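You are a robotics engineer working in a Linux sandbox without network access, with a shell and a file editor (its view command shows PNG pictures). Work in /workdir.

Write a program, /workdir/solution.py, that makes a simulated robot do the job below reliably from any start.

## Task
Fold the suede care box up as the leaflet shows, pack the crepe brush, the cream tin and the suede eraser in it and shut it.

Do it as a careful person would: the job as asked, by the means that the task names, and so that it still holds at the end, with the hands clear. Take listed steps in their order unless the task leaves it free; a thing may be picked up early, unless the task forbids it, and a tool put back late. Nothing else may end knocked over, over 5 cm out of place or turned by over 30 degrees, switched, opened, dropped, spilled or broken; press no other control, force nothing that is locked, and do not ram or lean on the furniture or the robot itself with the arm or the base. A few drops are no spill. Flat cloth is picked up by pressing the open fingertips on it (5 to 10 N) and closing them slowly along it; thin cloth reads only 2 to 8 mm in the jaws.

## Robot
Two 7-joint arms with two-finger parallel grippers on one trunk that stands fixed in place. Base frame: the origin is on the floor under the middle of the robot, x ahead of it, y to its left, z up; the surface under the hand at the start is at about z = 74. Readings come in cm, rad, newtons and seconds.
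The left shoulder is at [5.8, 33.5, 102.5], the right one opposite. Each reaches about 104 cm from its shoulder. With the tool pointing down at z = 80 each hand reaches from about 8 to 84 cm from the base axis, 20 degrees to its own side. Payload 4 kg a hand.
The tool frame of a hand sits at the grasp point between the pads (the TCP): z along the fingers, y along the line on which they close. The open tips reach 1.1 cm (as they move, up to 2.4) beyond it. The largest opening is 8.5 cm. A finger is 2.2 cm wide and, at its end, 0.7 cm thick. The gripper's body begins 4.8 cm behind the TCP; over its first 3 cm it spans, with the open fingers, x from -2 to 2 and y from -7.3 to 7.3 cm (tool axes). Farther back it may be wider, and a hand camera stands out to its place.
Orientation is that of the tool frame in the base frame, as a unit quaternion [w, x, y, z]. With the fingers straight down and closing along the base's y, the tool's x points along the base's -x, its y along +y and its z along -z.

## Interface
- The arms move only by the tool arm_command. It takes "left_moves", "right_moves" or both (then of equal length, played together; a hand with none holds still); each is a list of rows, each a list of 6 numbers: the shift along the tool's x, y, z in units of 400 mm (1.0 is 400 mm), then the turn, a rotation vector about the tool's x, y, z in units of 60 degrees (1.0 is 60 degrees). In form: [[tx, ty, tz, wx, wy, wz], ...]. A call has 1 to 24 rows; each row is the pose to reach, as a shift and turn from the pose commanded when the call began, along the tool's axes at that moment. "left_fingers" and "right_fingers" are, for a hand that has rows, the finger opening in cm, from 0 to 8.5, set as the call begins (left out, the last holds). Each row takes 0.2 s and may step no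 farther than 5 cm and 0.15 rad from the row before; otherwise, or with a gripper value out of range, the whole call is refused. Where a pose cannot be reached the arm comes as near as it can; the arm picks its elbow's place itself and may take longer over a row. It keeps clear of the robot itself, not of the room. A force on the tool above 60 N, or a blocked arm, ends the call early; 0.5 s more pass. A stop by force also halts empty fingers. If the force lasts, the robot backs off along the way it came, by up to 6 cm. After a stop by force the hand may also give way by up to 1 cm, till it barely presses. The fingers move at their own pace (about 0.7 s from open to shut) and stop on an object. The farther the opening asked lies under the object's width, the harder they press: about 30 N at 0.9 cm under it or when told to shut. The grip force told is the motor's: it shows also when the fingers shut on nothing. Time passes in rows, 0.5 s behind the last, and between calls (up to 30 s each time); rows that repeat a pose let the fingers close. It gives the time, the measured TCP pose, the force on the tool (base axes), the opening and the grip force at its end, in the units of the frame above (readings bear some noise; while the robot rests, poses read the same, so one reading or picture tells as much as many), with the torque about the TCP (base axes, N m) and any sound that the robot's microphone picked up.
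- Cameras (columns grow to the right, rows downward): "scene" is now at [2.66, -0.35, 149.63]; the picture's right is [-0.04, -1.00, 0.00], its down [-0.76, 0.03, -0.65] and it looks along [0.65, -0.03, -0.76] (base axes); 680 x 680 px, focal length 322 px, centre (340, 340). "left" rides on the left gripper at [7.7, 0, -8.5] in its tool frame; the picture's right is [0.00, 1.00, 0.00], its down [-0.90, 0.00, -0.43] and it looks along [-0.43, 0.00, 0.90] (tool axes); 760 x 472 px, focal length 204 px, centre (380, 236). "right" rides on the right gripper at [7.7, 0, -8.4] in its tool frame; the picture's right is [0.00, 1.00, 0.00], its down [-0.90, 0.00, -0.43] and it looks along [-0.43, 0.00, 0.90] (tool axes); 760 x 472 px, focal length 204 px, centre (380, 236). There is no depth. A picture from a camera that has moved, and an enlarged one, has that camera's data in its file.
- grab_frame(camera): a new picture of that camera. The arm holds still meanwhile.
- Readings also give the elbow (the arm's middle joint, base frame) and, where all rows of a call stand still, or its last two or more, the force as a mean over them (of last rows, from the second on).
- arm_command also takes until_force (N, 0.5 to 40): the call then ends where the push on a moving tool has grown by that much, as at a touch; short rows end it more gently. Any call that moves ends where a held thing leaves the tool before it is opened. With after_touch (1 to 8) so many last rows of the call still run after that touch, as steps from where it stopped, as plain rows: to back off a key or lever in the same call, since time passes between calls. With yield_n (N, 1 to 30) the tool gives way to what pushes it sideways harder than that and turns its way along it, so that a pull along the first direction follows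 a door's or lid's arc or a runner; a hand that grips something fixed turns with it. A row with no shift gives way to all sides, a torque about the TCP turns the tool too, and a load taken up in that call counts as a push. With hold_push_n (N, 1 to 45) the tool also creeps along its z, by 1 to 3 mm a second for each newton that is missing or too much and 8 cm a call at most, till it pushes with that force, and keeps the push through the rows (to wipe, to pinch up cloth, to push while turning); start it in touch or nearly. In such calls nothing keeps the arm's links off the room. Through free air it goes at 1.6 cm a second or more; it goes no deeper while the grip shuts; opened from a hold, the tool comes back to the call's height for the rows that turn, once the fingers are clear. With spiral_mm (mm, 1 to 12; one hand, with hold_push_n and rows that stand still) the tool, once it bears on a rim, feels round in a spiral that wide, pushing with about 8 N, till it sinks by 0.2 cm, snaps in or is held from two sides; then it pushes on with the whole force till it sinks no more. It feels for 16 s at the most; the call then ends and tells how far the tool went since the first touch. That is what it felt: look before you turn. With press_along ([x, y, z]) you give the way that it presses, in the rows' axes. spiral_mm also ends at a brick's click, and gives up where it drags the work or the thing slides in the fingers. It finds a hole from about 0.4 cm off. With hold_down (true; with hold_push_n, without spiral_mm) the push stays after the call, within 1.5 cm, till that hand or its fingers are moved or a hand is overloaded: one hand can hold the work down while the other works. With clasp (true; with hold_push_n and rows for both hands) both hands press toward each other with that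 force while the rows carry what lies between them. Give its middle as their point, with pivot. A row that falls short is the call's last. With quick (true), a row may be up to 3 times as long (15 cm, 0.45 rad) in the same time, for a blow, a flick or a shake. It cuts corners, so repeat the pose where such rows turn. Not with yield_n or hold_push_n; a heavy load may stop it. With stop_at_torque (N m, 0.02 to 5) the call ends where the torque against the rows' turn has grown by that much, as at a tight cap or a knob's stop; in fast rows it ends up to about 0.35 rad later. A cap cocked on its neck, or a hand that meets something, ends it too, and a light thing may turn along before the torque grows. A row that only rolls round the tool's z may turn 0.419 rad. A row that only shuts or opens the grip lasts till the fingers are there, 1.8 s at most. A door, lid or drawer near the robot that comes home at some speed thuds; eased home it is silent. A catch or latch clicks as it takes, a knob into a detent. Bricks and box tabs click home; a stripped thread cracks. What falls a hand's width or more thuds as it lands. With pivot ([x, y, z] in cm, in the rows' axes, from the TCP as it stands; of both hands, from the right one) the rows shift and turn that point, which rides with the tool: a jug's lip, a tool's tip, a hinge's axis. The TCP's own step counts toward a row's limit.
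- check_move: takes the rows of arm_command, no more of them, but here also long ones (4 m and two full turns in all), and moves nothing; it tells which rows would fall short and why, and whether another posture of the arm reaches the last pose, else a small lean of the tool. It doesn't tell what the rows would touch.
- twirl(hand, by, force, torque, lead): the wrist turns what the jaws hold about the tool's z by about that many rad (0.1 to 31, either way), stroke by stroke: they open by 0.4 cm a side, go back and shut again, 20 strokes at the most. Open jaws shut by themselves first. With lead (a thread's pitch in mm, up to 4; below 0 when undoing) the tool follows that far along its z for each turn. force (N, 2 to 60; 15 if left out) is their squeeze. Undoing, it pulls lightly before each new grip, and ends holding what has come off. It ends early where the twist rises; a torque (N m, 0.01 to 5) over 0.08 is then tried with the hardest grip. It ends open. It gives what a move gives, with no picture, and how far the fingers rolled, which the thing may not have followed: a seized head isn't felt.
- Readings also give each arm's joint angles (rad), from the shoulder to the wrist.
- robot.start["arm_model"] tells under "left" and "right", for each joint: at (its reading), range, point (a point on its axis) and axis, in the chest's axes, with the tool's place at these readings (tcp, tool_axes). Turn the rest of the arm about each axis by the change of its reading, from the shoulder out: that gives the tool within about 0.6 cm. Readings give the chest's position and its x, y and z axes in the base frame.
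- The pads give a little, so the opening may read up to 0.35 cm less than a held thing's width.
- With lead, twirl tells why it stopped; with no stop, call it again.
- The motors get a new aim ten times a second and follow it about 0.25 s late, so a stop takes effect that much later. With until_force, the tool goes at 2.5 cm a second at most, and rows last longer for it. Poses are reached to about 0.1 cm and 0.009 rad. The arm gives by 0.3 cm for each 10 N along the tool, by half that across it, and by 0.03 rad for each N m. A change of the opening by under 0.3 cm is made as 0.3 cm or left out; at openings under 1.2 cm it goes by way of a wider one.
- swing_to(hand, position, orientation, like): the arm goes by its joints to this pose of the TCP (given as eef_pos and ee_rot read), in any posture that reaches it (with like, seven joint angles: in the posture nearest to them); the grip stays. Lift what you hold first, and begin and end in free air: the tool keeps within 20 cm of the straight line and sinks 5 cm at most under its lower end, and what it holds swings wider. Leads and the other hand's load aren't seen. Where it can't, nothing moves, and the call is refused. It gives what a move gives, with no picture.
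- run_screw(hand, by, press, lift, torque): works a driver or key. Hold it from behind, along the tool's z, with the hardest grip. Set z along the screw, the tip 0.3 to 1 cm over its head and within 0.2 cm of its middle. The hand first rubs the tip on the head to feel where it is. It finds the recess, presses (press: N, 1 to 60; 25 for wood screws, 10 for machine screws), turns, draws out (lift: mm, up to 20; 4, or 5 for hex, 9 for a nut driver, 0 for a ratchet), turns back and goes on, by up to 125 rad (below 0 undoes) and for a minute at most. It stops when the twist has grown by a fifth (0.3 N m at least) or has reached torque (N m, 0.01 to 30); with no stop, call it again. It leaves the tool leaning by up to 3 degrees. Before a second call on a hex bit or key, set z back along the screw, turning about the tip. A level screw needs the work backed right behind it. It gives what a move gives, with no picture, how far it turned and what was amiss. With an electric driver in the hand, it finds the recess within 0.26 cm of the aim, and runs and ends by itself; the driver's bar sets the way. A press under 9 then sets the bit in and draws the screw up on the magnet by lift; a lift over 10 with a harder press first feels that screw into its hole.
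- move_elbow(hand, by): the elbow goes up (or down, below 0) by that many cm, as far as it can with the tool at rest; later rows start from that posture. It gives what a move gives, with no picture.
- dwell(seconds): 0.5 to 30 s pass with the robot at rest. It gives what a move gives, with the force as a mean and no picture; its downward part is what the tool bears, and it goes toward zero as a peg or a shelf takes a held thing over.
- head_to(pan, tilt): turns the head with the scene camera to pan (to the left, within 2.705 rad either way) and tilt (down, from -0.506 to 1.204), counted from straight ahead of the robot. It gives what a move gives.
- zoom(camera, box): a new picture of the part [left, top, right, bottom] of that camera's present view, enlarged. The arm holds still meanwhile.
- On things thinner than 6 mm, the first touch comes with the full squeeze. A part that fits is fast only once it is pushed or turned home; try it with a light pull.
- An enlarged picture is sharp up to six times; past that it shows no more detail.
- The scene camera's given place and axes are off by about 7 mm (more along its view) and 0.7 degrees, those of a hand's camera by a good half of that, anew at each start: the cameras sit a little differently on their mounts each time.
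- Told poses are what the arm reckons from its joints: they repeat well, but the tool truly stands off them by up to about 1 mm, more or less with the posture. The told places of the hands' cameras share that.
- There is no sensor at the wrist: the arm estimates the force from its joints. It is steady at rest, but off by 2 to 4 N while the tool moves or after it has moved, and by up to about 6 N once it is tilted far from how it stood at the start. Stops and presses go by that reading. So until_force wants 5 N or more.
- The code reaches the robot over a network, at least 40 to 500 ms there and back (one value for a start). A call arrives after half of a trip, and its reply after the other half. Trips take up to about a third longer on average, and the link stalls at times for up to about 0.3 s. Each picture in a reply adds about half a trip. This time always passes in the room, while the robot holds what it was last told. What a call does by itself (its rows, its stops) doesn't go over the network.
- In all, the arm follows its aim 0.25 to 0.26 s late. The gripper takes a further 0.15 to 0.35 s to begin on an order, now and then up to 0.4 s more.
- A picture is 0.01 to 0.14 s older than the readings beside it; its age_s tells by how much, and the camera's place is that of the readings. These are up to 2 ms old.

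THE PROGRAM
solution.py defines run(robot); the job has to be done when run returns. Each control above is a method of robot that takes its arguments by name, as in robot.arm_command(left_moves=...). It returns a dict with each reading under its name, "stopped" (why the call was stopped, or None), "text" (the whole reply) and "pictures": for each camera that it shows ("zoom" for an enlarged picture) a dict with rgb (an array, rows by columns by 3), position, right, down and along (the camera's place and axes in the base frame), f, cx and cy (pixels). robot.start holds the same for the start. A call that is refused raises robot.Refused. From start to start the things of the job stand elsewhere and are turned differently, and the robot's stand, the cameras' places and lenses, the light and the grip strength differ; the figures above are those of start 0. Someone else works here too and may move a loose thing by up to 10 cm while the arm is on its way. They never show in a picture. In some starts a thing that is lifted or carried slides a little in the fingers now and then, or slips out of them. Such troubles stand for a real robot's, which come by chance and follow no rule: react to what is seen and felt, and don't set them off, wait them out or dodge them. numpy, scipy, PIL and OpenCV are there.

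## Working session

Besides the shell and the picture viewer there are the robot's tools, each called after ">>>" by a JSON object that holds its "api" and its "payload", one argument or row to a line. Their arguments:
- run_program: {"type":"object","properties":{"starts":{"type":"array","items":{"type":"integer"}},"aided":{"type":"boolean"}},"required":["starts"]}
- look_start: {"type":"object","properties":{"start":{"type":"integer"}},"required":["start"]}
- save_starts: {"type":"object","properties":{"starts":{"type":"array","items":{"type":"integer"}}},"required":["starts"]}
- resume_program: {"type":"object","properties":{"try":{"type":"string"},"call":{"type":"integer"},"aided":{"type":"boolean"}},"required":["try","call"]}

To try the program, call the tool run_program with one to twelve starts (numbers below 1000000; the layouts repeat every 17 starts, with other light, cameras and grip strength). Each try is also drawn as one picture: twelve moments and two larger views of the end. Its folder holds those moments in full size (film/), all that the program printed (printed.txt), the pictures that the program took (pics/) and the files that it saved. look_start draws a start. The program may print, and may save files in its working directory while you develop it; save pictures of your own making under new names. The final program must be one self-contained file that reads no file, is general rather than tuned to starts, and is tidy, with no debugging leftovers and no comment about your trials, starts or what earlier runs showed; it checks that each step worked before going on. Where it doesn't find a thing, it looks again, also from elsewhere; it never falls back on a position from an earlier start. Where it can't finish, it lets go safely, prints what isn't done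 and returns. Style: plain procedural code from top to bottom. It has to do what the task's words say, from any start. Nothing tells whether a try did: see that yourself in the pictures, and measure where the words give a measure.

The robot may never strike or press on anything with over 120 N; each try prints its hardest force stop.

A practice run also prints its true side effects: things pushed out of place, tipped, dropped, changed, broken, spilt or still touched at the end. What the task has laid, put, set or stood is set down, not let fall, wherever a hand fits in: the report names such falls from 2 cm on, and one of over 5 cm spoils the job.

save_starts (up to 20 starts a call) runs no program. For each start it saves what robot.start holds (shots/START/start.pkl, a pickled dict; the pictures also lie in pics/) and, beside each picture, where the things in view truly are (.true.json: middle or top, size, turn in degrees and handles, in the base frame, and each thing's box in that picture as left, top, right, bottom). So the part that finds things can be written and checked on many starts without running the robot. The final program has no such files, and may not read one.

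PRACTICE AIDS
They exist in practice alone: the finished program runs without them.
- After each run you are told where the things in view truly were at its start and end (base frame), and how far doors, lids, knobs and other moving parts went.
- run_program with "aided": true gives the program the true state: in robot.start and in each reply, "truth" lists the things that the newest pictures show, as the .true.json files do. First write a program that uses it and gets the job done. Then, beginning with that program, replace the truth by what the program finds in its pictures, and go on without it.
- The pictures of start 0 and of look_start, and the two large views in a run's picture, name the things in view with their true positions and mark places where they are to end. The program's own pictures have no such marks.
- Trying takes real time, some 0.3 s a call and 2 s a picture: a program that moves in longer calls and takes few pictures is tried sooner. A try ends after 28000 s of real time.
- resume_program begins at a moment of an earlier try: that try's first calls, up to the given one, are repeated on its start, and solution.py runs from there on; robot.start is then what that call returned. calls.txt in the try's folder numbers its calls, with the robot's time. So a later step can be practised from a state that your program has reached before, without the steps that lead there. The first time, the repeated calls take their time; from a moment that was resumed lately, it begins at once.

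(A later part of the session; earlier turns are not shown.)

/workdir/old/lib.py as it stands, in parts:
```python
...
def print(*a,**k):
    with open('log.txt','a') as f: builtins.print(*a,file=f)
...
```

```bash
cd /workdir && sed -n 1,560p solution.py
```

```text
"""Folds the suede care box, packs the brush, the tin and the eraser in it and shuts it.

The blank is slid so that each panel in turn overhangs the table's edge, where a finger gets under it
while the other hand holds the box down. A model of the box is fitted to the head's pictures before
and after each step. Lengths are in cm and angles in degrees; u runs across the box, v toward its front.
"""
from types import SimpleNamespace

import cv2
import numpy as np
from scipy.optimize import least_squares
from scipy.spatial.transform import Rotation

TABLE = 74.0
HALF = 0.14          # half the card's thickness

# Length, width and height.
THINGS = {'crepe brush': (10.0, 3.4, 2.6), 'cream tin': (5.2, 5.2, 2.2), 'suede eraser': (5.8, 2.7, 1.9)}


def both_ways(half):
    """An outline from its one half, mirrored across the box's long axis."""
    return half + [(-u, v) for u, v in half[::-1]]


# Each panel: the panel it hangs on, a point of that crease, the way it points
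# from there and its outline, all as the blank lies flat.
PANELS = {
    'floor': (None, None, None, both_ways([(8.65, -7.67), (8.65, 7.67)])),
    'front': ('floor', (0, 7.67), (0, 1), both_ways([(8.8, 7.67), (8.8, 12.76)])),
    'top': ('front', (0, 12.76), (0, 1), both_ways([(8.4, 12.76), (8.4, 13.44)])),
    'inner': ('top', (0, 13.44), (0, 1), both_ways([(8.4, 13.44), (8.1, 18.3), (6.3, 18.45)])),
    'back': ('floor', (0, -7.67), (0, -1), both_ways([(8.65, -7.67), (8.65, -12.75)])),
    'lid': ('back', (0, -12.75), (0, -1), both_ways([(8.2, -12.75), (8.2, -27.07)])),
    'flap': ('lid', (0, -27.07), (0, -1), both_ways([(7.8, -27.07), (6.6, -31.33)])),
}
for side, s in (('left', -1), ('right', 1)):
    PANELS[side + ' side'] = ('floor', (8.65 * s, 0), (s, 0), [
        (u * s, v) for u in (8.65, 13.77) for v in (-7.32, 7.32)])
    PANELS[side + ' front ear'] = (side + ' side', (0, 7.32), (0, 1), [
        (u * s, v) for u, v in ((8.98, 7.32), (13.6, 7.32), (13.6, 11.3), (12.6, 13.3), (8.98, 13.3))])
    PANELS[side + ' back ear'] = (side + ' side', (0, -7.32), (0, -1), [
        (u * s, -v) for u, v in ((8.98, 7.32), (13.6, 7.32), (13.6, 11.1), (12.6, 13.1), (8.98, 13.1))])
    PANELS[side + ' wing'] = ('lid', (8.2 * s, 0), (s, 0), [
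        (u * s, -v) for u, v in ((8.2, 13.35), (9.0, 13.5), (10.0, 14.15), (10.9, 15.15), (11.7, 16.25),
                                 (12.55, 17.95), (12.55, 24.7), (8.2, 26.4))])

# Between which corners of its outline a kind of panel shows the card's flutes.
CUT_EDGE = {'side': [2, 3], 'ear': [1, 2], 'wing': [5, 6], 'flap': [2, 3]}


def turn(axis, degrees):
    return cv2.Rodrigues(np.radians(degrees) * np.array(axis, float))[0]


def panel_corners(pose, folds):
    """The corners of each panel in the base frame, for a pose (x, y, yaw) and the creases' angles."""
    frames, corners = {}, {}
    for name, (parent, crease, way, outline) in PANELS.items():
        if parent is None:
            R, t = turn((0, 0, 1), pose[2]), np.array([pose[0], pose[1], TABLE + HALF])
        else:
            R0, t0 = frames[parent]
            R = R0 @ turn((way[1], -way[0], 0), folds.get(name, 0.0))
            t = t0 + (R0 - R) @ [*crease, 0]
        frames[name] = R, t
        corners[name] = np.array([(u, v, z) for u, v in outline for z in (-HALF, HALF)]) @ R.T + t
    return corners


def camera_of(picture, error=np.zeros(6)):
    """A picture's camera (place, axes, focal length, centre), corrected by the error of its mount."""
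    axes = np.array([picture['right'], picture['down'], picture['along']], float).T
    return (np.array(picture['position'], float) + axes @ error[:3], axes @ turn(error[3:], 1),
            float(picture['f']), np.array([picture['cx'], picture['cy']], float) - 0.5)


def project(camera, points):
    place, axes, f, centre = camera
    d = (np.asarray(points, float) - place) @ axes
    return centre + f * d[..., :2] / np.maximum(d[..., 2:], 1.0)


def on_level(camera, pixels, z):
    """Where the rays through these pixels meet the level z."""
    place, axes, f, centre = camera
    rays = np.insert((np.asarray(pixels, float) - centre) / f, 2, 1.0, axis=-1) @ axes.T
    return place + rays * ((z - place[2]) / rays[..., 2:])


def hues(picture):
    """Red and blue against green, as logarithms: light and shade leave these nearly alone.

    Where the purple table is so bright that its blue is clipped, it is given back its usual blue.
    """
    rgb = cv2.GaussianBlur(np.asarray(picture['rgb'], np.float32), (0, 0), 0.8)
    red, green, blue = np.moveaxis(np.log(rgb + 4), -1, 0)
    clipped = (rgb[..., 2] > 247) & (blue > green + 0.03)
    return np.dstack([red - green, np.where(clipped, np.maximum(blue - green, 0.21), blue - green)])


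def hue_at(picture, camera, points):
    """The usual hue at those of the points that the picture shows."""
    hue = hues(picture)
    x, y = project(camera, points).round().astype(int).reshape(-1, 2).T
    shown = (x >= 0) & (y >= 0) & (x < hue.shape[1]) & (y < hue.shape[0])
    return hue[y[shown], x[shown]]


def grid(x0, x1, y0, y1, step, z=TABLE):
    x, y = np.meshgrid(np.arange(x0, x1, step), np.arange(y0, y1, step))
    return np.dstack([x, y, np.full_like(x, z)])


def learn_hues(picture, camera, points):
    """The hues of the purple table and of the card, from a stretch that shows both."""
    hue = hue_at(picture, camera, points)
    blue = hue[:, 1]
    table = np.median(hue[blue > np.percentile(blue, 90) - 0.15], axis=0)
    brown = hue[(blue < table[1] - 0.36) & (np.abs(hue[:, 0] - table[0]) < 0.2)]
    return table, np.median(brown, axis=0) if len(brown) else table + [0.05, -0.5]


def spread(mask, pixels):
    size = 2 * max(int(round(pixels)), 1) + 1
    return cv2.dilate(mask.astype(np.uint8), cv2.getStructuringElement(cv2.MORPH_ELLIPSE, (size, size))) > 0


def table_and_card(picture, known):
    """The pixels that show the table and those that show card."""
    hue = hues(picture)
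    table, card = known
    gap = table[1] - card[1]
    is_table = (hue[..., 1] > table[1] - 0.25 * gap) & (np.abs(hue[..., 0] - table[0]) < 0.12)
    is_card = (hue[..., 1] < card[1] + 0.25 * gap) & (np.abs(hue[..., 0] - card[0]) < 0.1)
    return [cv2.medianBlur(m.astype(np.uint8), 5) > 0 for m in (is_table, is_card)]


def card_rim(picture, camera, known, pose, most=500):
    """Pixels on the line where card ends and the table shows."""
    is_table, is_card = table_and_card(picture, known)
    per_cm = camera[2] / np.linalg.norm(camera[0] - [pose[0], pose[1], TABLE])
    is_table = spread(~spread(~is_table, 0.25 * per_cm), 0.25 * per_cm)
    rim = spread(is_table, 1) & spread(~is_table, 1) & spread(is_card, 0.3 * per_cm + 3)
    y, x = np.nonzero(rim)
    return np.column_stack([x, y])[::len(x) // most + 1].astype(float), per_cm


def outside(camera, corners, pixels):
    """How many pixels each of these lies outside the picture of the panels (below 0: inside)."""
    best = np.full(len(pixels), 1e3)
    for points in corners.values():
        hull = cv2.convexHull(project(camera, points).astype(np.float32), returnPoints=False)[:, 0]
        a = project(camera, points[hull])
        along = np.roll(a, -1, axis=0) - a
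        normal = np.column_stack([along[:, 1], -along[:, 0]]) / (np.hypot(*along.T)[:, None] + 1e-9)
        best = np.minimum(best, (pixels @ normal.T - (a * normal).sum(1)).max(1))
    return best


def from_above(image, camera, points):
    x, y = np.moveaxis(project(camera, points).astype(np.float32), -1, 0)
    return cv2.remap(np.asarray(image, np.float32), np.ascontiguousarray(x), np.ascontiguousarray(y), cv2.INTER_LINEAR)


def filled(outlines, shape):
    mask = np.zeros(shape, np.uint8)
    for points in outlines:
        cv2.fillConvexPoly(mask, cv2.convexHull((16 * points).astype(np.int32)), 1, shift=4)
    return mask > 0


def search(votes, camera, plane, model, yaws, margin):
    """The pose on the plane where the model's outline has the votes for it inside and those against it around."""
    middle, step = plane.mean((0, 1)), plane[0, 1, 0] - plane[0, 0, 0]
    votes = from_above(votes, camera, plane)
    best = -np.inf, None
    for yaw in yaws:
        outlines = [(on_level(camera, project(camera, points), middle[2]) - middle)[:, :2] / step
                    for points in model((*middle[:2], yaw))]
        half = int(np.abs(np.vstack(outlines)).max() + margin / step) + 2
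        inside = filled([points + half for points in outlines], [2 * half + 1] * 2)
        around = spread(inside, margin / step) & ~inside
        score = cv2.filter2D(votes, -1, inside / inside.sum() - around / around.sum(), borderType=cv2.BORDER_REPLICATE)
        if score.max() > best[0]:
            best = score.max(), np.r_[plane.reshape(-1, 3)[score.argmax(), :2], yaw]
    return best


def search_box(picture, camera, known, plane, folds):
    is_table, is_card = table_and_card(picture, known)
    top = filled([np.argwhere(~spread(~is_table, 5))[:, ::-1]], is_table.shape)
    return search(1.0 * (is_card & top) - is_table, camera, plane,
                  lambda pose: panel_corners(pose, folds).values(), range(-180, 180, 3), 2.0)


def thing_corners(name, pose):
    length, width, height = THINGS[name]
    if length == width:
        outline = [(np.cos(a), np.sin(a)) for a in np.arange(0, 6.28, 0.3)]
    else:
        outline = [(-1, -1), (-1, 1), (1, 1), (1, -1)]
    points = np.array([(u * length / 2, v * width / 2, z) for u, v in outline for z in (0.3, height - 0.1)])
    return points @ turn((0, 0, 1), pose[2]).T + [pose[0], pose[1], TABLE]


def thing_votes(name, picture, table, box):
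    """Each pixel's say: most for the thing's own colours, against for the table, the box and the other things."""
    red, blue = np.moveaxis(hues(picture) - table, -1, 0)
    is_table = (blue > -0.14) & (np.abs(red) < 0.12)
    light = np.log(cv2.GaussianBlur(np.asarray(picture['rgb'], np.float32)[..., 1], (0, 0), 0.8) + 4)
    light -= np.percentile(light[is_table], 70)
    colours = {'crepe brush': (red > 0.07) & (red < 0.28) & (light < -0.35),
               'cream tin': red < -0.15,
               'suede eraser': (red > 0.28) | ((light > 0.15) & (red > -0.06))}
    is_card = box & (blue < -0.45) & (red > -0.06) & (red < 0.25)
    return np.select([is_table | is_card, colours[name], sum(colours.values()) > 0], [-1.0, 1.2, -0.5], 0.5)


def settle(misses, start, priors):
    """Least squares that cares less and less for outliers; priors are each unknown's expected change."""
    x = start = np.array(start, float)
    for width in (1.0, 0.3, 0.1):
        def residuals(x):
            m = misses(x) / width
            return np.r_[np.sign(m) * np.sqrt(np.log1p(m * m)), (x - start) / priors]
        x = least_squares(residuals, x, max_nfev=15).x
    return x


def cut_angle(picture, camera, pose, folds, name):
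    """A crease's angle, told by the dark flutes in its panel's cut edge; 0 if no such edge stands up."""
    per_cm = camera[2] / np.linalg.norm(camera[0] - [pose[0], pose[1], TABLE])
    light = np.log(np.asarray(picture['rgb'], np.float32)[..., 1] + 4)
    flutes = cv2.morphologyEx(light, cv2.MORPH_BLACKHAT, np.ones([2 * round(0.2 * per_cm) + 1] * 2))
    flutes = cv2.GaussianBlur(np.minimum(flutes, 0.8), (0, 0), 0.12 * per_cm)
    angles, scores = np.arange(20, 116), []
    for angle in angles:
        ends = panel_corners(pose, {**folds, name: angle})[name].reshape(-1, 2, 3).mean(1)[CUT_EDGE[name.split()[-1]]]
        scores.append(np.sqrt(from_above(flutes, camera, np.linspace(*ends, 30)[None])).mean() ** 2)
    return float(angles[np.argmax(scores)]) if max(scores) > np.median(flutes) + 0.12 else 0.0


# ---------------------------------------------------------------- moving the hands

TIP = 2.4            # from the TCP to the ends of the shut fingers
OTHER = {'left': 'right', 'right': 'left'}
OUTWARD = {'left': 90, 'right': -90}
ELBOW_OUT = [0.0, 0.5, -0.6, 1.5, 0.2, 1.2, -1.5]

now = SimpleNamespace()


class Unfinished(Exception):
    pass


def call(control, **arguments):
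    reply = getattr(now.robot, control)(**arguments)
    now.reading.update(reply)
    now.clicks += sum(line.count('click') for line in reply['text'].split('\n') if line.startswith('heard'))
    return reply


def measured(hand):
    w, x, y, z = now.reading[hand + '_ee_rot']
    return np.array(now.reading[hand + '_eef_pos'], float), Rotation.from_quat([x, y, z, w]).as_matrix()


def force(hand):
    return np.array(now.reading[hand + '_contact_force'], float)


def heading(degrees):
    return turn((0, 0, 1), degrees)[:, 0]


def bearing(vector):
    return np.degrees(np.arctan2(vector[1], vector[0]))


def leaning(R, lean, toward):
    return turn(heading(toward + 90), lean) @ R


def tool(camera_side, lean=0, toward=0):
    """Fingers down with the camera to that side, the hand then leant toward a heading."""
    return leaning(turn((0, 0, 1), camera_side) @ np.diag([1.0, -1.0, -1.0]), lean, toward)


def spot(u, v, z):
    """A point given across the box, along it and over the table."""
    return np.array([now.pose[0], now.pose[1], TABLE]) + turn((0, 0, 1), now.pose[2]) @ [u, v, z]


def in_box_axes(points):
    return (points - spot(0, 0, 0)) @ turn((0, 0, 1), now.pose[2])


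def tip_at(point, R, part=(0, 0, TIP)):
    """The pose that brings this part of the fingers to the point."""
    return point - R @ np.array(part, float), R


def shifted(hand, by):
    return now.aim[hand][0] + by, now.aim[hand][1]


def rows_for(hand, poses):
    p0, R0 = now.aim[hand]
    return [[*(R0.T @ (p - p0) / 40), *(Rotation.from_matrix(R0.T @ R).as_rotvec() * 3 / np.pi)] for p, R in poses]


def move_both(ways, step=3.0, fingers=None, **options):
    """Takes each hand through its poses, in step with the other. False if the robot ended it early."""
    dense = {hand: [now.aim[hand]] for hand in ways}
    for goals in zip(*ways.values()):
        legs = [(d, *d[-1], p - d[-1][0], Rotation.from_matrix(R @ d[-1][1].T).as_rotvec())
                for d, (p, R) in zip(dense.values(), goals)]
        count = 1 + int(max(max(np.linalg.norm(leg[3]) / step, np.linalg.norm(leg[4]) / 0.14) for leg in legs))
        for d, p, R, shift, twist in legs:
            d += [(p + shift * k, turn(twist, np.degrees(k)) @ R) for k in np.arange(1, count + 1) / count]
    for first in range(1, max(map(len, dense.values())), 24):
        arguments = {hand + '_moves': rows_for(hand, d[first:first + 24]) for hand, d in dense.items()}
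        if fingers is not None and first == 1:
            arguments.update({hand + '_fingers': float(min(fingers, 8.5)) for hand in ways})
        reply = call('arm_command', **arguments, **options)
        if reply['stopped'] or 'out of reach' in reply['text']:
            for hand in OTHER if 'now the measured' in reply['text'] else ways:
                place, R = measured(hand)
                unturned = "row's line" in reply['text'] and np.allclose(R, now.aim[hand][1], atol=0.03)
                now.aim[hand] = place, now.aim[hand][1] if unturned else R
            return False
        for hand, d in dense.items():
            now.aim[hand] = d[first:first + 24][-1]
    return True


def move(hand, *poses, **options):
    return move_both({hand: poses}, **options)


def grip(hand, opening):
    move(hand, now.aim[hand], fingers=opening)
    return now.reading[hand + '_opening']


def at_height(pose, z):
    """The same pose with the fingertips at least z over the table."""
    return np.r_[pose[0][:2], max(pose[0][2], TABLE + z + TIP)], pose[1]


def hop(hand, pose, over=8.0, fingers=0.0):
    """Up, across and gently down to a pose; on a long turn the hand's camera goes round by the far side.

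    An arm whose posture does not let it get there tries once more from its parking place.
    """
    for _ in range(2):
        start, end = at_height(now.aim[hand], over), at_height(pose, over)
        sides = [bearing(R[:, 0]) for _, R in (start, end)]
        across = [((start[0] + end[0]) / 2, tool(np.mean(sides)))] * int(np.ptp(sides) > 150) + [end, end]
        if abs(now.reading[hand + '_opening'] - fingers) > 0.3:
            arrived = move(hand, start) and move(hand, *across, fingers=fingers)
        else:
            arrived = move(hand, start, start, *across)
        if arrived and pose[0][2] < end[0][2]:
            arrived = move(hand, pose, step=1, until_force=15)
        if 'out of reach' not in now.reading['text']:
            break
        park(hand)
    return arrived


def park(hand):
    """Takes the arm out to its side, out of the head's view."""
    place, R = np.array([34, 0, TABLE + 26]) + 52 * heading(OUTWARD[hand]), tool(OUTWARD[hand])
    if np.linalg.norm(now.aim[hand][0] - place) < 1:
        return
    move(hand, at_height(now.aim[hand], 18))
    x, y, z, w = Rotation.from_matrix(R).as_quat().tolist()
    try:
        reply = call('swing_to', hand=hand, position=place.tolist(), orientation=[w, x, y, z], like=ELBOW_OUT)
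        now.aim[hand] = measured(hand) if reply['stopped'] else (place, R)
    except now.robot.Refused:
        move(hand, (place, R))


def slanted(hand, lean=30):
    """The hand leant to its own side, where it leaves room for the other and for the view."""
    return tool(OUTWARD[hand], lean, OUTWARD[hand])


def stand_by(hand, over=8.0):
    """Takes the hand beside the box; a wrist that has flipped over on the way is put right by parking."""
    point = np.array([now.edge + 6, now.pose[1], TABLE + max(over, 12)]) + 20 * heading(OUTWARD[hand])
    hop(hand, tip_at(point, slanted(hand)), over)
    if now.reading[hand + '_joint angles'][5] < 0:
        park(hand)


def press(hand, pose, push):
    """Presses down with the fingertips about where this pose has them, without pushing sideways."""
    if not hop(hand, (pose[0] + [0, 0, 1.2], pose[1])):
        return False
    free = force(hand)
    move(hand, shifted(hand, [0, 0, -1.2 - push / 20]), step=0.5)
    for _ in range(4):
        felt = force(hand) - free
        if abs(felt[2] - push) < 3 and np.hypot(*felt[:2]) < 3:
            break
        move(hand, shifted(hand, [*(0.05 * felt[:2]), np.clip(0.06 * (felt[2] - push), -0.8, 0.8)]), step=0.5)
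    return True


def hold(hand, u, v, push):
    return press(hand, tip_at(spot(u, v, 2 * HALF), slanted(hand), (1.1, 0, TIP)), push)


def let_up(hand):
    p, R = measured(hand)[0], now.aim[hand][1]
    if not move(hand, (p + [0, 0, 0.1], R), (p + [0, 0, 1], R), step=0.5):
        move(hand, (p + [0, 0, 1], R))


# ---------------------------------------------------------------- looking

def scene_view(points):
    """An enlarged picture from the head that takes in these points, and its camera."""
    pixels = project(camera_of(now.wide, now.scene_error), points)
    middle, half = (pixels.max(0) + pixels.min(0)) / 2, np.ptp(pixels, axis=0).max() / 2 + 10
    size = now.wide['rgb'].shape[0]
    box = np.clip(np.r_[middle - half, middle + half], 0, size - 1).astype(int).tolist()
    picture = call('zoom', camera='scene', box=box)['pictures']['zoom']
    return picture, camera_of(picture, now.scene_error)


def box_view():
    return scene_view(np.vstack(list(panel_corners(now.pose, now.folds).values())))


def fit_by_hand(views, near):
    """The blank's pose from the hand's views of it, with the error of that camera's mount fitted along.

    The camera's roll is taken as given: from above it can't be told from a turn of the blank.
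    """
    known = learn_hues(views[1], camera_of(views[1]), grid(-10, 26, -40, 30, 0.5) + [*near[:2], 0])
    _, start = search_box(views[1], camera_of(views[1]), known, grid(-45, 45, -45, 45, 1.0) + [*near[:2], 0], {})
    rims = [card_rim(view, camera_of(view), known, start) for view in views]

    def misses(x):
        corners = panel_corners(x[:3], {})
        return np.concatenate([outside(camera_of(view, x[3:9]), corners, rim) / per_cm - x[9]
                               for view, (rim, per_cm) in zip(views, rims)])
    x = settle(misses, np.r_[start, np.zeros(7)], [9] * 3 + [0.4] * 5 + [0.005, 0.1])
    return agreement(misses(x)), x[:3]


def fit_head_mount(picture, seen_at):
    """The error of the head camera's mount, from a picture that shows the blank at another pose than its true one."""
    camera = camera_of(picture)
    rim, per_cm = card_rim(picture, camera, now.hues, now.pose)
    corners = panel_corners(now.pose, {})
    rays = [(np.r_[pose[:2], TABLE] - camera[0]) @ camera[1] for pose in (seen_at, now.pose)]
    askew = np.degrees(np.cross(*rays) / np.prod(np.linalg.norm(rays, axis=1)))

    def misses(x):
        return outside(camera_of(picture, x[:6]), corners, rim) / per_cm - x[6]
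    x = settle(misses, np.r_[np.zeros(3), askew, 0], [0.4] * 6 + [0.1])
    return agreement(misses(x)), x[:6]


def survey(pan):
    """Finds the blank, and with it how the cameras really sit, and the table's edge."""
    for hand in OTHER:
        park(hand)
    call('head_to', pan=pan, tilt=0.93)
    now.wide = call('grab_frame', camera='scene')['pictures']['scene']
    now.scene_error, now.folds, now.share = np.zeros(6), {}, 1.0
    now.hues = learn_hues(now.wide, camera_of(now.wide), grid(50, 82, -55, 15, 0.5))
    match, now.pose = search_box(now.wide, camera_of(now.wide), now.hues, grid(15, 115, -75, 45, 1.0), {})
    if match < 1.1:
        return False
    seen_at, (close, _) = now.pose, box_view()

    middle, views = spot(0, -6, 17), []
    for side, lean, toward in ((-90, 18, 125), (0, 25, 180), (90, 18, -125)):
        move('right', (middle + 7 * heading(toward), tool(side, lean, toward)), step=4.5)
        views.append(call('grab_frame', camera='right')['pictures']['right'])
    by_hand, now.pose = fit_by_hand(views, seen_at)
    by_head, now.scene_error = fit_head_mount(close, seen_at)

    plane = grid(20, 70, -45, 15, 0.2, TABLE - 3)
    shown = from_above(table_and_card(now.wide, now.hues)[0], camera_of(now.wide, now.scene_error), plane) > 0.5
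    now.edge = float(np.median(plane[0, (~spread(~shown, 3)).argmax(1), 0])) - 0.9
    return by_hand > 0.5 and by_head > 0.7 and max(abs(now.scene_error)) < 4


def agreement(misses):
    """The share of the card's rim near the model that lies on the model's outline."""
    return (np.abs(misses) < 0.3).sum() / max((misses < 6).sum(), 150)


def fit_box(start, guess):
    picture, camera = now.view
    rim, per_cm = card_rim(picture, camera, now.hues, start)
    rim = rim[on_level(camera, rim, TABLE)[:, 0] > now.edge + 0.5]

    def misses(x):
        return outside(camera, panel_corners(x[:3], {**now.folds, **dict(zip(guess, x[3:]))}), rim) / per_cm
    x = settle(misses, [*start, *guess.values()], [2, 2, 4] + [5] * len(guess))
    return agreement(misses(x)), x[:3], dict(zip(guess, x[3:]))


def look(*guesses):
    """Brings the box's pose up to date, and the creases by the guess that fits best. False if the box had moved."""
    guesses = guesses or [{}]
    expected, starts = now.pose, [now.pose] * len(guesses)
    for attempt in range(3):
        now.view = box_view()
        share, pose, folds = max(map(fit_box, starts, guesses), key=lambda fit: fit[0])
        if share > min(0.7 - 0.1 * attempt, max(now.share - 0.12, 0.5)):
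            now.pose, now.share = pose, share
            now.folds.update(folds)
            return attempt == 0 and np.linalg.norm((pose - expected) * [1, 1, 0.25]) < 1.5
        for hand in OTHER:
            let_up(hand)
            park(hand)
        plane = grid(-45, 45, -45, 45, 1.0) + [*expected[:2], 0]
        picture, camera = scene_view(plane.reshape(-1, 3))
        matches, starts = zip(*(search_box(picture, camera, now.hues, plane, {**now.folds, **guess})
                                for guess in guesses))
        now.pose = starts[np.argmax(matches)]
    raise Unfinished('the box is not to be seen')


def measure(*names):
    """Reads these creases' angles off the last look, and gives the last."""
    for name in names:
        now.folds[name] = cut_angle(*now.view, now.pose, now.folds, name)
    return now.folds[names[-1]]


def thing_in(name, picture, camera, middle, span):
    """The pose of a thing that lies within span of a place, or None if the picture shows none."""
    def around(place, span, step):
        return grid(-span, span + step, -span, span + step, step, TABLE + THINGS[name][2] / 2) + [*place[:2], 0]

    def model(pose):
        return [thing_corners(name, pose)]
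    table, _ = learn_hues(picture, camera, around(middle, max(span, 20), 0.5))
    box = filled([project(camera, points) for points in panel_corners(now.pose, now.folds).values()],
                 picture['rgb'].shape[:2])
    votes = thing_votes(name, picture, table, box)
    _, pose = search(votes, camera, around(middle, span, 0.3), model, range(0, 180, 15), 0.9)
    score, pose = search(votes, camera, around(pose, 9, 0.1), model, pose[2] + np.arange(-12, 13, 3), 0.7)
    return pose if score > 1.15 else None


def table_view():
    return scene_view(grid(now.edge, now.edge + 52, now.pose[1] - 15, 46, 1.0).reshape(-1, 3))
```

```bash
cd /workdir && sed -n 560,1104p solution.py
```

```text
    return scene_view(grid(now.edge, now.edge + 52, now.pose[1] - 15, 46, 1.0).reshape(-1, 3))


def by_left_hand(name, middle, span):
    picture = call('grab_frame', camera='left')['pictures']['left']
    return thing_in(name, picture, camera_of(picture), middle, span)


def find_thing(name):
    """A thing's pose, from the head or else from the left hand's camera, and the corners of the things near it."""
    park('left')
    look()
    picture, camera = table_view()
    pose = thing_in(name, picture, camera, (now.edge + 25, 3), 42)
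    for u, v in ((0, 0), (12, 8), (0, 25), (15, 35)):
        if pose is not None:
            break
        hop('left', tip_at(spot(u, v, 24), tool(-40, 28, 140)), 24, fingers=8.5)
        pose = by_left_hand(name, spot(u, v, 0), 25)
    if pose is None:
        raise Unfinished(f'the {name} is not to be seen')
    near = {other: thing_in(other, picture, camera, pose, 35) for other in THINGS.keys() - now.packed - {name}}
    return pose, [thing_corners(other, at) for other, at in near.items() if at is not None]


# ---------------------------------------------------------------- folding

TURNING_ROOM = 49.5  # with its floor's middle this far out, the blank turns clear of the robot's stand
KEPT = 0.57          # the share of a fold that stays when the card springs back
SPLAYED = -18        # how the ears stand once their side has been folded


def choose_place():
    """Picks a stretch of the table's edge where the blank can be turned without sweeping the things away."""
    if not any(survey(pan) for pan in (-0.15, 0.1, -0.4)):
        raise Unfinished('the flat box is not to be seen')
    for hand in OTHER:
        park(hand)
    picture, camera = table_view()
    now.lane = np.interp(now.edge, [38, 43], [-24, -14])
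    for name, size in THINGS.items():
        pose = thing_in(name, picture, camera, (now.edge + 25, 3), 42)
        if pose is not None and pose[0] - size[0] / 2 < now.edge + 38:
            sweep = np.sqrt(max(22 ** 2 - (pose[0] - now.edge - 10) ** 2, 15 ** 2))
            now.lane = np.clip(pose[1] - sweep - size[0] / 2, -26, now.lane)
    return True


def steady(hand, u, v, push=20.0):
    """Holds the box down at this point, and makes sure that it lies where it is thought to."""
    for _ in range(3):
        arrived = hold(hand, u, v, push)
        if look() and arrived:
            return
        let_up(hand)
    raise Unfinished('the box does not keep still')


def hands_off(holder):
    stand_by(OTHER[holder], 12)
    let_up(holder)
    stand_by(holder)


def drag(inset):
    """Slides the flat blank under the right fingertips till its floor's middle is this far from the table's edge."""
    for _ in range(5):
        way = np.array([now.edge + inset, now.lane, TABLE]) - spot(0, 0, 0)
        if abs(way[0]) < 0.8 and abs(way[1]) < 1.5:
            return
        if hold('right', 0, -3, 10):
            move('right', shifted('right', way * (1 + 1.1 / np.linalg.norm(way))), step=1)
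            now.pose = now.pose + way
        let_up('right')
        stand_by('right')
        look()
    raise Unfinished('the blank does not slide')


def slide(inset, yaw, aside=0.0):
    """Takes the box by its left side and slides it till its floor's middle is this far from the table's edge."""
    def grasp():
        R = tool(now.pose[2] + 90, 0.6 * (90 - now.folds['left side']), now.pose[2] + 180)
        return tip_at(spot(-8.7, -2, 1.8), leaning(R, 12, now.pose[2] - 90))
    goal = np.array([now.edge + inset, now.lane + aside, yaw])
    for _ in range(6):
        if (np.abs(now.pose - goal) < [0.8, 1.5, 3]).all():
            return
        if hop('right', grasp(), fingers=3.5) and look():
            grip('right', 0)
            way, poses = [], np.linspace(now.pose, goal, 13)[1:]
            poses[:-1, 0] = np.maximum(poses[:-1, 0], TURNING_ROOM)
            for now.pose in poses:
                way.append(grasp())
            move('right', *way, step=1.2)
            grip('right', 3.5)
        stand_by('right')
        look()
    raise Unfinished('the box does not slide')


def lift_panel(hand, name, reach, along, most, beyond=()):
    """Gets under a panel where it overhangs the table, folds it up and lets the crease set.

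    The fingers' narrow face does it, working from the first place along the crease to the second.
    """
    _, crease, way, _ = PANELS[name]
    outward = now.pose[2] + bearing(way)
    if heading(outward)[0] < -0.75:
        upright, part = tool(outward + 180, 15, outward - 90), (1.1, 0, TIP)
    else:
        upright, part = tool(outward, -5 if 'side' in name else 7, 180), (-1.1, 0, TIP)

    def pose(angle, extra=0.0):
        lean, lap = np.interp(angle, [40, 140], [30, 15]), np.interp(angle, [10, 60], [2.6, 1.6])
        a, b = np.radians([angle, max(angle, 90 - lean)])
        out = (reach + extra) * np.cos(a) + HALF * np.sin(a) - lap * np.cos(b)
        up = reach * np.sin(a) + HALF * (1 - np.cos(a)) - lap * np.sin(b)
        u, v = crease + out * np.array(way) + np.interp(angle, [30, 90], along) * np.abs(way[::-1])
        return tip_at(spot(u, v, up), leaning(upright, lean, outward), part)
    arc = [*map(pose, np.linspace(-5, most, 18)), *beyond]
    if hop(hand, at_height(pose(-4, 3), 0.5)) and move(hand, pose(-4, 3), step=0.8) and move(hand, *arc, step=0.9):
        call('dwell', seconds=20)
        move(hand, *arc[:6:-1], step=1.5)
    hands_off(OTHER[hand])


def fold_up(hand, name, reach, along, most=151):
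    lift_panel(hand, name, reach, along, most)
    look({name: KEPT * most}, {name: 0})
    return measure(name)


def fold_side(hand, along, held_at, most):
    """Folds a side over till it springs back to square; one that leans out would hold its ears too high."""
    for more in (0, 1, 5):
        steady(OTHER[hand], *held_at)
        angle = fold_up(hand, hand + ' side', 5.12, along, most + more)
        if not 60 < angle < 86:
            break
    look({name: SPLAYED for name, (side, *_) in PANELS.items() if 'ear' in name and now.folds.get(side, 0) > 60})
    return angle > 83


def first_side():
    look()
    drag(13.77 * np.cos(np.radians(now.pose[2])) + 2 * np.sin(np.radians(now.pose[2])) - 3.8)
    return fold_side('left', (2, 4), (1, -2), 161)


def second_side():
    slide(np.interp(now.edge, [38, 48], [10.2, 8.2]), -120)
    return fold_side('right', (-7, -4), (-1, -3), 158)


def turn_ear(hand, which, most, least):
    """Pushes the front or the back ear on this hand's side in past square. True if it then rests beyond least.

    The push begins low down, so that the ear bends and its side does not lean over with it.
    """
    name, s, end = f'{hand} {which} ear', 1 if hand == 'right' else -1, 1 if which == 'front' else -1
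    slide(max(54.5 - now.edge, 8.4), -120 if hand == 'right' else -72)
    steady(OTHER[hand], -2.5 * s, 0, 15)
    outward = now.pose[2] + 90 - 90 * s
    R = tool(outward, 25, outward)
    finger = np.array([(x, y * w, z) for x in (-1.1, 1.1) for y in (-1, 1) for w, z in ((0.5, 0), (1.4, -1.8))]) @ R.T

    def pose(angle):
        sin, cos = np.sin(np.radians(angle)), np.cos(np.radians(angle))
        reach, height = np.interp(angle, [35, 95], [4.9, 4.3]), np.interp(angle, [35, 95], [1.2, 3.4])
        point = spot(s * (9.0 - reach * sin), end * (7.32 + reach * cos), height)
        normal = spot(s * cos, end * sin, 0) - spot(0, 0, 0)
        return tip_at(point + normal * (HALF - (finger @ normal).min()), R)
    behind = min(now.folds[name], SPLAYED) - 35
    if hop(hand, pose(behind)):
        move(hand, *map(pose, np.linspace(behind, most, 19)), step=1.5)
        call('dwell', seconds=10)
        move(hand, *map(pose, np.linspace(most, 60, 5)), step=1.5)
    hands_off(OTHER[hand])
    sides = {side: now.folds[side] for side in ('left side', 'right side')}
    look({**sides, name: KEPT * most}, {**sides, name: SPLAYED})
    return measure(name) > least


SPRUNG = [{'front': front, 'top': top, 'inner': inner}
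          for front, top, inner in ((52, 42, 12), (52, 42, 62), (45, 5, 0), (0, 0, 0))]
ROLLED = {'front': 90, 'top': 82, 'inner': 98, 'left side': 89, 'right side': 89,
          'left front ear': 90, 'right front ear': 90}


def square_sides():
    """Holds the box with its front over the table's edge and pushes both sides upright, which lowers their ears."""
    slide(9, 30)
    steady('right', 3, -3.5, 24)
    R = tool(now.pose[2], 25, now.pose[2] + 90)
    for s in (1, -1):
        clear, pushed = (tip_at(spot(s * u, 3.5, 3.6), R, (-1.1 * s, 0, TIP)) for u in (11.6, 8.35))
        if hop('left', clear, 11):
            move('left', *[pushed] * 8, clear, step=0.6)
    now.folds.update({'left side': 88, 'right side': 88})


def raise_front():
    """Folds the front wall up and its inner wall flat over the ears."""
    square_sides()
    R = tool(now.pose[2] + 90, 20, now.pose[2] + 90)
    over = (5.6, 8.8), (4.2, 7.5), (3.6, 6), (3.6, 5.3)
    lift_panel('left', 'front', 10.6, (-4.5, -2), 90, [tip_at(spot(-2, v, z), R, (-1.1, 0, TIP)) for v, z in over])
    look(*SPRUNG)
    return now.folds['front'] > 28


def pinch_front():
    """Pinches the doubled wall, which brings its tabs over their slots. Gives its v, or None if it won't go flat."""
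    flat = []
    for _ in range(6):
        thickness = grip('left', 0)
        if thickness < 1.2:
            flat.append(in_box_axes(measured('left')[0])[1])
        grip('left', thickness + 1.2)
        if len(flat) == 2:
            break
    return flat[-1] if flat else None


def pinch_under_load(wall):
    """For tabs that don't drop in by themselves: the right hand presses on the wall's top during the pinch."""
    move('left', shifted('left', 3 * heading(now.pose[2])), step=1)
    let_up('right')
    press('right', tip_at(spot(-5.5, wall - 0.3, 5.4), tool(-120, 30, -140), (1.1, 0, TIP)), 15)
    wall = pinch_front()
    let_up('right')
    stand_by('right', 12)
    return wall


def roll_front(firmly):
    """One finger rolls the inner wall over and down while the other stands the front wall up.

    After a pinch, a press on the wall's top clicks the tabs home.
    """
    def pose(v, z, lean, opening):
        pad_tip = 0, opening / 2, TIP - 1.3 * (opening / 8.5) ** 2.5
        return tip_at(spot(-1, v, z), tool(now.pose[2], lean, now.pose[2] + 90), pad_tip)
    square_sides()
    holding = now.aim['right']
    if not hop('left', pose(20, 3.5, 30, 4.4), 12, fingers=4.4):
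        return False
    for v, z, lean, opening in (
            (14, 5.5, 40, 4.4), (7, 7.6, 45, 6.5), (5.5, 7.5, 45, 5.8), (4.4, 7, 45, 5),
            (3.9, 6, 30, 4.4), (3.6, 4.8, 18, 4.4), (3.9, 3.5, 12, 4), (4.2, 1.8, 0, 3.6),
            (4.9, 1.1, 0, 3), (5.6, 1, 0, 2.4), (6.4, 1.3, 0, 1.8), (6.9, 1.6, 0, 1.4)):
        if not move('left', pose(v, z, lean, opening), fingers=opening, step=0.5):
            move_both({'left': [pose(v, z, lean, opening)], 'right': [holding]}, step=0.3)
    wall = pinch_front()
    if wall and firmly:
        wall = pinch_under_load(wall)
    if wall:
        press('left', tip_at(spot(0, wall - 0.4, 5.4), tool(now.pose[2])), 38 if firmly else 22)
        let_up('left')
    hands_off('right')
    look(ROLLED, *SPRUNG)
    return now.clicks and now.folds['front'] > 80


def fold_flap():
    """The flap is left springy: its push on the front wall is what keeps the lid shut."""
    slide(27.5, -90)
    steady('right', 3.5, -18)
    return fold_up('left', 'flap', 4.26, (-3, -3), 121) > 58


def fold_wing(hand):
    """Folds a wing over till it rests a little past square; one that leans out would land on the box's side."""
    slide(20.5, -90)
    for most in (160, 163, 166):
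        steady(OTHER[hand], 2 if hand == 'left' else -2, -18.6)
        angle = fold_up(hand, hand + ' wing', 4.35, (-23.2, -21), most)
        if not 60 < angle < 93:
            break
    return angle > 89


def on_lid(back, lid, lap=2.4, u=0.0):
    """The pose with the right fingers outside the lid, this far from its free end, for these angles of the creases."""
    lean = np.interp(back + lid, [90, 140], [35, 0])
    a, b, c = np.radians([back, back + lid, max(back + lid, 90 - lean)])
    v = -7.67 - 5.08 * np.cos(a) - 14.4 * np.cos(b) - HALF * np.sin(b) + lap * np.cos(c)
    z = HALF + 5.08 * np.sin(a) + 14.4 * np.sin(b) - HALF * np.cos(b) - lap * np.sin(c)
    return tip_at(spot(u, v, z), tool(now.pose[2] - 90, lean, now.pose[2] - 90), (-1.1, 0, TIP))


def backed_off(pose):
    return pose[0] + 4 * heading(now.pose[2] - 90), pose[1]


def raise_back():
    """Lifts the lid by the corner that overhangs the table till the back wall stands."""
    slide(13.5, -25, 3)
    steady('left', 0, 0, 15)
    if hop('right', backed_off(on_lid(-2, 0, u=-6))):
        move('right', *[on_lid(angle, 0, u=np.interp(angle, [10, 35], [-6, 0])) for angle in np.linspace(-2, 97, 14)],
             step=1.5)
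        call('dwell', seconds=30)
        move('right', *[on_lid(angle, 0) for angle in (80, 60, 40)], backed_off(on_lid(38, 0)), step=2)
    park('right')
    let_up('left')
    stand_by('left')
    look(*AJAR)
    return now.folds['back'] > 30


# ---------------------------------------------------------------- packing

# Where each thing goes, across and along the box, and how the hand is turned there.
SLOTS = {'crepe brush': (-0.5, -4.1, 0), 'cream tin': (3.2, 2.2, 28), 'suede eraser': (-3.7, 1.3, 0)}
LEFT_SHOULDER = np.array([5.8, 33.5, 102.5])
WRIST_REACH = 69.0


def grasp_at(point, side):
    """The left hand, leant along a thing that lies at this point."""
    return tip_at(point + [0, 0, 1.5], tool(side, 28, side + 180), (0, 0, 1.5))


def grasp_for(name, pose, z=0.0):
    """The left hand across the width of a thing that lies so, this far over the table."""
    length, width, _ = THINGS[name]
    point = np.r_[pose[:2], TABLE + z]
    away = bearing(point - LEFT_SHOULDER)
    return grasp_at(point, away if length == width else away + (pose[2] - away + 105) % 180 - 105)


def gap(corners, point):
    """How far a point lies outside the outline of these corners, seen from above."""
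    return -cv2.pointPolygonTest(cv2.convexHull(corners[:, :2].astype(np.float32)), point[:2].tolist(), True)


def room(name, pose, neighbours):
    """What is to spare for a grasp: of the arm's reach, or between a finger and the box's walls or a neighbour."""
    place, R = grasp_for(name, pose)
    fingers = np.r_[pose[:2], TABLE] + np.outer([-1, 1], R[:, 1]) * (THINGS[name][1] / 2 + 1.8)
    return min(WRIST_REACH - np.linalg.norm(place - 31 * R[:, 2] - LEFT_SHOULDER),
               *(abs(gap(panel_corners(now.pose, {})['floor'], finger)) - 1.5 for finger in fingers),
               *(gap(corners, finger) - 1.2 for corners in neighbours for finger in fingers))


def way_out(name, pose, neighbours):
    """A short slide over bare table that takes a thing to where there is room to grasp it."""
    length, width, _ = THINGS[name]
    park('left')
    picture, camera = table_view()
    own = filled([project(camera, thing_corners(name, pose))], picture['rgb'].shape[:2])
    plane = grid(-40, 40, -40, 40, 0.25) + [*pose[:2], 0]
    bare = from_above(table_and_card(picture, now.hues)[0] | spread(own, 6), camera, plane) > 0.5
    clearance = 0.25 * cv2.distanceTransform(spread(bare, 2).astype(np.uint8), cv2.DIST_L2, 5) - width / 2
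    spine = np.outer(np.linspace(-0.5, 0.5, 5), (length - width) * heading(pose[2]))

    def cost(way):
        path = np.linspace(spine, spine + way, round(np.linalg.norm(way)) + 1)
        x, y, _ = np.moveaxis(((path + 40) / 0.25).astype(int), -1, 0)
        tight = np.maximum(3.5 - clearance[y, x].min(1), 0)
        return (0.3 + tight ** 2).sum() + 20 * tight[-1] + 10 * max(3 - room(name, pose + way, neighbours), 0)
    return min((far * heading(angle) for far in range(4, 29, 2) for angle in range(0, 360, 5)), key=cost)


def nudge(name, pose, way, z=0.0):
    """Slides a thing under the left fingertips."""
    top = np.r_[pose[:2], TABLE + z + THINGS[name][2]] - 0.6 * way / np.linalg.norm(way)
    toward = bearing(LEFT_SHOULDER - top)
    lean = np.interp(np.linalg.norm((LEFT_SHOULDER - top)[:2]), [70, 90], [10, 42])
    if press('left', tip_at(top, tool(toward + 180, lean, toward), (-1.1, 0, TIP)), 7):
        move('left', shifted('left', way), step=1)
    let_up('left')


def has_moved(name, pose, leeway):
    """Whether the left hand's camera shows the thing away from this pose."""
    near = by_left_hand(name, pose, 16)
    if near is None:
        return False
    turned = abs((near[2] - pose[2] + 90) % 180 - 90) > 14 * leeway and THINGS[name][0] != THINGS[name][1]
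    return turned or np.linalg.norm(near[:2] - pose[:2]) > leeway


def pick_up(name, pose, neighbours, leeway):
    """Grips a thing across its width; one that is out of reach or hemmed in is first slid to a better place."""
    width = THINGS[name][1]
    inside = gap(panel_corners(now.pose, {})['floor'], pose) < 0
    if room(name, pose, [] if inside else neighbours) < 0:
        way = 3 * heading(bearing(now.pose - pose)) if inside else way_out(name, pose, neighbours)
        nudge(name, pose, way, 2 * HALF * inside)
        return False

    place, R = grasp_for(name, pose, 2 * HALF * inside)
    if not hop('left', at_height((place, R), 7.5), fingers=8.5) or has_moved(name, pose, leeway):
        return False
    grip('left', min(width + (1.6 if inside else 2.8), 8.5))
    move('left', (place, R), step=1, until_force=12)
    if measured('left')[0][2] > place[2] + 0.6 or has_moved(name, pose, leeway):
        return False
    held = grip('left', 0)
    if not 1.2 < held < width + 0.8:
        grip('left', min(held + 1.5, 8.5))
        return False
    return True


def lower(place, R):
    """Lowers the held thing till it touches. False if that is well above its place."""
    move('left', (place - [0, 0, 0.25], R), step=0.5, until_force=10)
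    return measured('left')[0][2] < place[2] + 1.5


def carry(*poses):
    """Takes the held thing through these poses, gripping it anew if it slides. False if it is lost."""
    for pose in poses:
        if not move('left', pose, step=2) and not (grip('left', 0) > 1.2 and move('left', pose, step=1)):
            break
    return now.reading['left_opening'] > 1.2


def set_down(name):
    """Carries the held thing low over the table and the wall into its slot, or back if it won't go in there."""
    u, v, twist = SLOTS[name]
    (start, R0), (place, R) = now.aim['left'], grasp_at(spot(u, v, 2 * HALF), now.pose[2] + twist)
    before_box = place + (start - place) * min(20 / np.linalg.norm(start - place), 1)
    low, high = np.array([[0, 0, 3.8], [0, 0, 6.4]])
    if not carry((start + low, R0), (before_box + low, R0), (before_box + high, R0), (place + high, R)):
        return False
    in_slot = lower(place, R)
    if not in_slot and carry((place + high, R), (start + high, R0)):
        lower(start, R0)
    held = now.reading['left_opening']
    grip('left', held + 0.9)
    return in_slot and held > 1.2


def lies_inside(name, pose):
    u, v, _ = in_box_axes(thing_corners(name, pose)).T
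    return np.abs(u).max() < 7.8 and -7.0 < v.min() and v.max() < 6.2


def pack(name):
    for leeway in (1.4, 1.8, 2.2, 2.6):
        pose, neighbours = find_thing(name)
        if (name in now.packed or leeway > 2.5) and lies_inside(name, pose):
            now.packed.add(name)
            return True
        now.packed.discard(name)
        if pick_up(name, pose, neighbours, leeway) and set_down(name):
            now.packed.add(name)
    return False


# ---------------------------------------------------------------- shutting

AJAR = [{'back': 43, 'lid': 0}, {'back': 45, 'lid': 45}, {'back': 0, 'lid': 0}, {'back': 0, 'lid': 30}]


def before_front(v, z):
    R = leaning(tool(now.pose[2] + 90, 25, now.pose[2] + 90), 15, now.pose[2] + 180)
    return tip_at(spot(0, v, z), R, (-1.1, 0, TIP))


def tuck_flap():
    """Pushes the flap in past square and lowers the lid till the flap is behind the front wall. False if it catches."""
    move('left', *[before_front(v, z) for v, z in ((10.8, 3), (10.8, 8.9), (10.8, 8.9), (5.7, 8.4))], step=0.7)
    move_both({'left': [before_front(6, 7), before_front(6.5, 6.5)],
               'right': [on_lid(90, 74, 6.4), on_lid(90, 80, 6.4)]}, step=0.3)
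    return measured('right')[0][2] < on_lid(90, 80, 6.4)[0][2] + 0.5


def press_lid_home():
    """With the flap tucked in and the box backed by the left hand, pushes the lid down and lets its creases set."""
    move('left', before_front(9.5, 7), before_front(9.5, 2.5), before_front(8.0, 2.5), step=1)
    move('right', on_lid(90, 85, 6), on_lid(90, 92, 6), step=0.3, until_force=12)
    if measured('right')[0][2] < TABLE + 5.9 + TIP:
        move('left', before_front(9.5, 3), before_front(9.5, 8), before_front(4.5, 7.5), step=1.5)
        move('left', before_front(4.5, 5), step=0.4)
        call('dwell', seconds=30)


def shut_lid():
    """The right hand brings the lid down; the left backs the box, then tucks the flap in."""
    back, lid = now.folds['back'] - 5, now.folds['lid']
    ready = hop('left', before_front(9.5, 2.5)) and hop('right', backed_off(on_lid(back, lid)), 24)
    if not (look() and ready):
        return False
    move('left', before_front(8.0, 2.5), step=0.5)
    closing = np.linspace(max(lid, 5), 67, 9)
    move('right', *[on_lid(angle, closing[0]) for angle in np.linspace(back - 4, 90, 7)], step=1.5)
    way_down = [on_lid(90, angle, np.interp(angle, [5, 67], [2.4, 6.4])) for angle in closing]
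    if move('right', *way_down, step=1, until_force=18) and tuck_flap():
        press_lid_home()
    let_up('right')
    let_up('left')
    for hand in OTHER:
        park(hand)
    look({'back': 88, 'lid': 93}, {'back': 80, 'lid': 70}, {'back': 60, 'lid': 52}, *AJAR)
    return now.share > 0.8 and now.folds['back'] > 80 and now.folds['back'] + now.folds['lid'] > 176


STEPS = [
    ('find the box', choose_place),
    ('fold the first side up', first_side),
    ('fold the second side up', second_side),
    *[(f'turn the {hand} {which} ear in', turn_ear, hand, which, most, 65)
      for hand in ('right', 'left') for which, most in (('back', 140), ('front', 148))],
    ('fold the front wall up', raise_front),
    ('roll the inner wall over and seat its tabs', lambda: roll_front(False) or roll_front(True)),
    *[(f'set the {hand} back ear square', turn_ear, hand, 'back', 154, 82) for hand in ('left', 'right')],
    ('fold the lid flap up', fold_flap),
    ('fold the left wing up', fold_wing, 'left'),
    ('fold the right wing up', fold_wing, 'right'),
    ('fold the back wall up', raise_back),
    *[('pack the ' + name, pack, name) for name in THINGS],
    ('get all three things to lie inside', lambda: all(map(pack, THINGS))),
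    ('shut the lid', shut_lid),
]


def let_go():
    """Sets down whatever is held and takes both hands clear."""
    for hand in OTHER:
        now.aim[hand] = measured(hand)
        opening = now.reading[hand + '_opening']
        if now.reading[hand + '_finger_force'] > 5 and opening > 0.1:
            move(hand, shifted(hand, [0, 0, -8]), step=0.5, until_force=8)
            grip(hand, opening + 1.5)
        park(hand)


def run(robot):
    now.robot, now.reading, now.clicks, now.packed = robot, dict(robot.start), 0, set()
    now.aim = {hand: measured(hand) for hand in OTHER}
    for done, (_, step, *arguments) in enumerate(STEPS):
        try:
            if not any(step(*arguments) for _ in range(4)):
                raise Unfinished('a step failed its check four times')
        except (Unfinished, robot.Refused) as trouble:
            print(f'Stopped, as {trouble}. Not done:', '; '.join(what for what, *_ in STEPS[done:]))
            let_go()
            return
    print('The box is folded, packed and shut.')
```

```bash
cd /workdir && python3 - <<'E'
from PIL import Image, ImageDraw
import glob
ds=sorted(glob.glob('runs/080_*'))
im=Image.open(ds[0]+'/film.png'); print(im.size)
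print(Image.open(sorted(glob.glob(ds[0]+'/film/*'))[-1]).size)
E
sed -n 1,8p runs/080_start300056/calls.txt | cut -c1-250; echo ...; tail -130 runs/080_start300056/calls.txt | cut -c1-200; ls runs/080_start300056/pics | tail -5
```

```text
(1280, 1000)
(640, 400)
1 1.3 s arm_command
2 12.7 s swing_to
3 13.5 s arm_command
4 24.3 s swing_to
5 25.7 s head_to
6 25.9 s grab_frame
7 26.3 s zoom
8 29.6 s arm_command
...
386 1026.6 s arm_command
387 1028.0 s arm_command
388 1029.2 s arm_command
389 1034.2 s arm_command
390 1034.4 s zoom
391 1037.2 s arm_command
392 1040.3 s arm_command
393 1041.7 s arm_command
394 1042.5 s arm_command
395 1043.3 s arm_command
396 1043.4 s zoom
397 1046.0 s arm_command
398 1051.3 s arm_command
399 1056.9 s arm_command
400 1059.1 s arm_command
401 1089.7 s dwell
402 1092.9 s arm_command
403 1095.1 s arm_command
404 1097.7 s swing_to
405 1099.3 s arm_command
406 1102.5 s arm_command
407 1102.6 s zoom
408 1104.9 s arm_command
409 1108.5 s swing_to
410 1108.6 s zoom
411 1108.8 s zoom
412 1110.1 s arm_command
413 1114.9 s arm_command
414 1115.7 s arm_command
415 1115.8 s grab_frame
416 1117.3 s arm_command
417 1120.8 s arm_command
418 1120.9 s grab_frame
419 1122.4 s arm_command
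420 1123.4 s arm_command
421 1126.6 s arm_command
422 1127.6 s arm_command
423 1130.6 s arm_command
424 1134.0 s arm_command
425 1135.7 s arm_command
426 1137.7 s arm_command
427 1141.8 s swing_to
428 1142.0 s zoom
429 1142.3 s zoom
430 1142.8 s zoom
431 1143.2 s zoom
432 1144.3 s arm_command
433 1148.2 s arm_command
434 1149.0 s arm_command
435 1149.2 s grab_frame
436 1150.3 s arm_command
437 1153.7 s arm_command
438 1153.8 s grab_frame
439 1156.0 s arm_command
440 1157.0 s arm_command
441 1160.4 s arm_command
442 1161.4 s arm_command
443 1165.0 s arm_command
444 1168.4 s arm_command
445 1170.2 s arm_command
446 1172.0 s arm_command
447 1176.7 s swing_to
448 1176.8 s zoom
449 1177.1 s zoom
450 1177.5 s zoom
451 1177.8 s zoom
452 1178.1 s zoom
453 1179.4 s arm_command
454 1184.8 s arm_command
455 1185.9 s arm_command
456 1189.1 s arm_command
457 1190.5 s arm_command
458 1191.3 s arm_command
459 1192.3 s arm_command
460 1193.3 s arm_command
461 1194.3 s arm_command
462 1195.7 s arm_command
463 1197.1 s arm_command
464 1199.0 s arm_command
465 1202.2 s swing_to
466 1202.3 s zoom
467 1202.6 s zoom
468 1203.6 s arm_command
469 1209.0 s arm_command
470 1210.0 s arm_command
471 1210.8 s arm_command
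472 1210.9 s grab_frame
473 1212.5 s arm_command
474 1215.9 s arm_command
475 1216.0 s grab_frame
476 1218.0 s arm_command
477 1219.1 s arm_command
478 1220.4 s arm_command
479 1221.4 s arm_command
480 1224.4 s arm_command
481 1227.8 s arm_command
482 1229.0 s arm_command
483 1231.0 s arm_command
484 1234.9 s swing_to
485 1235.0 s zoom
486 1235.3 s zoom
487 1235.6 s zoom
488 1235.9 s zoom
489 1236.2 s zoom
490 1236.5 s zoom
491 1236.8 s zoom
492 1237.1 s zoom
493 1238.1 s arm_command
494 1243.5 s arm_command
495 1246.6 s arm_command
496 1249.8 s arm_command
497 1256.2 s arm_command
498 1256.4 s zoom
499 1257.8 s arm_command
500 1261.8 s arm_command
501 1267.3 s arm_command
502 1272.5 s arm_command
503 1274.7 s arm_command
504 1277.5 s arm_command
505 1279.5 s arm_command
506 1282.1 s arm_command
507 1284.1 s arm_command
508 1314.8 s dwell
509 1316.0 s arm_command
510 1317.4 s arm_command
511 1319.0 s arm_command
512 1322.3 s swing_to
513 1323.9 s arm_command
514 1328.3 s swing_to
515 1328.4 s zoom
546_zoom.png
552_zoom.json
552_zoom.png
570_zoom.json
570_zoom.png
```

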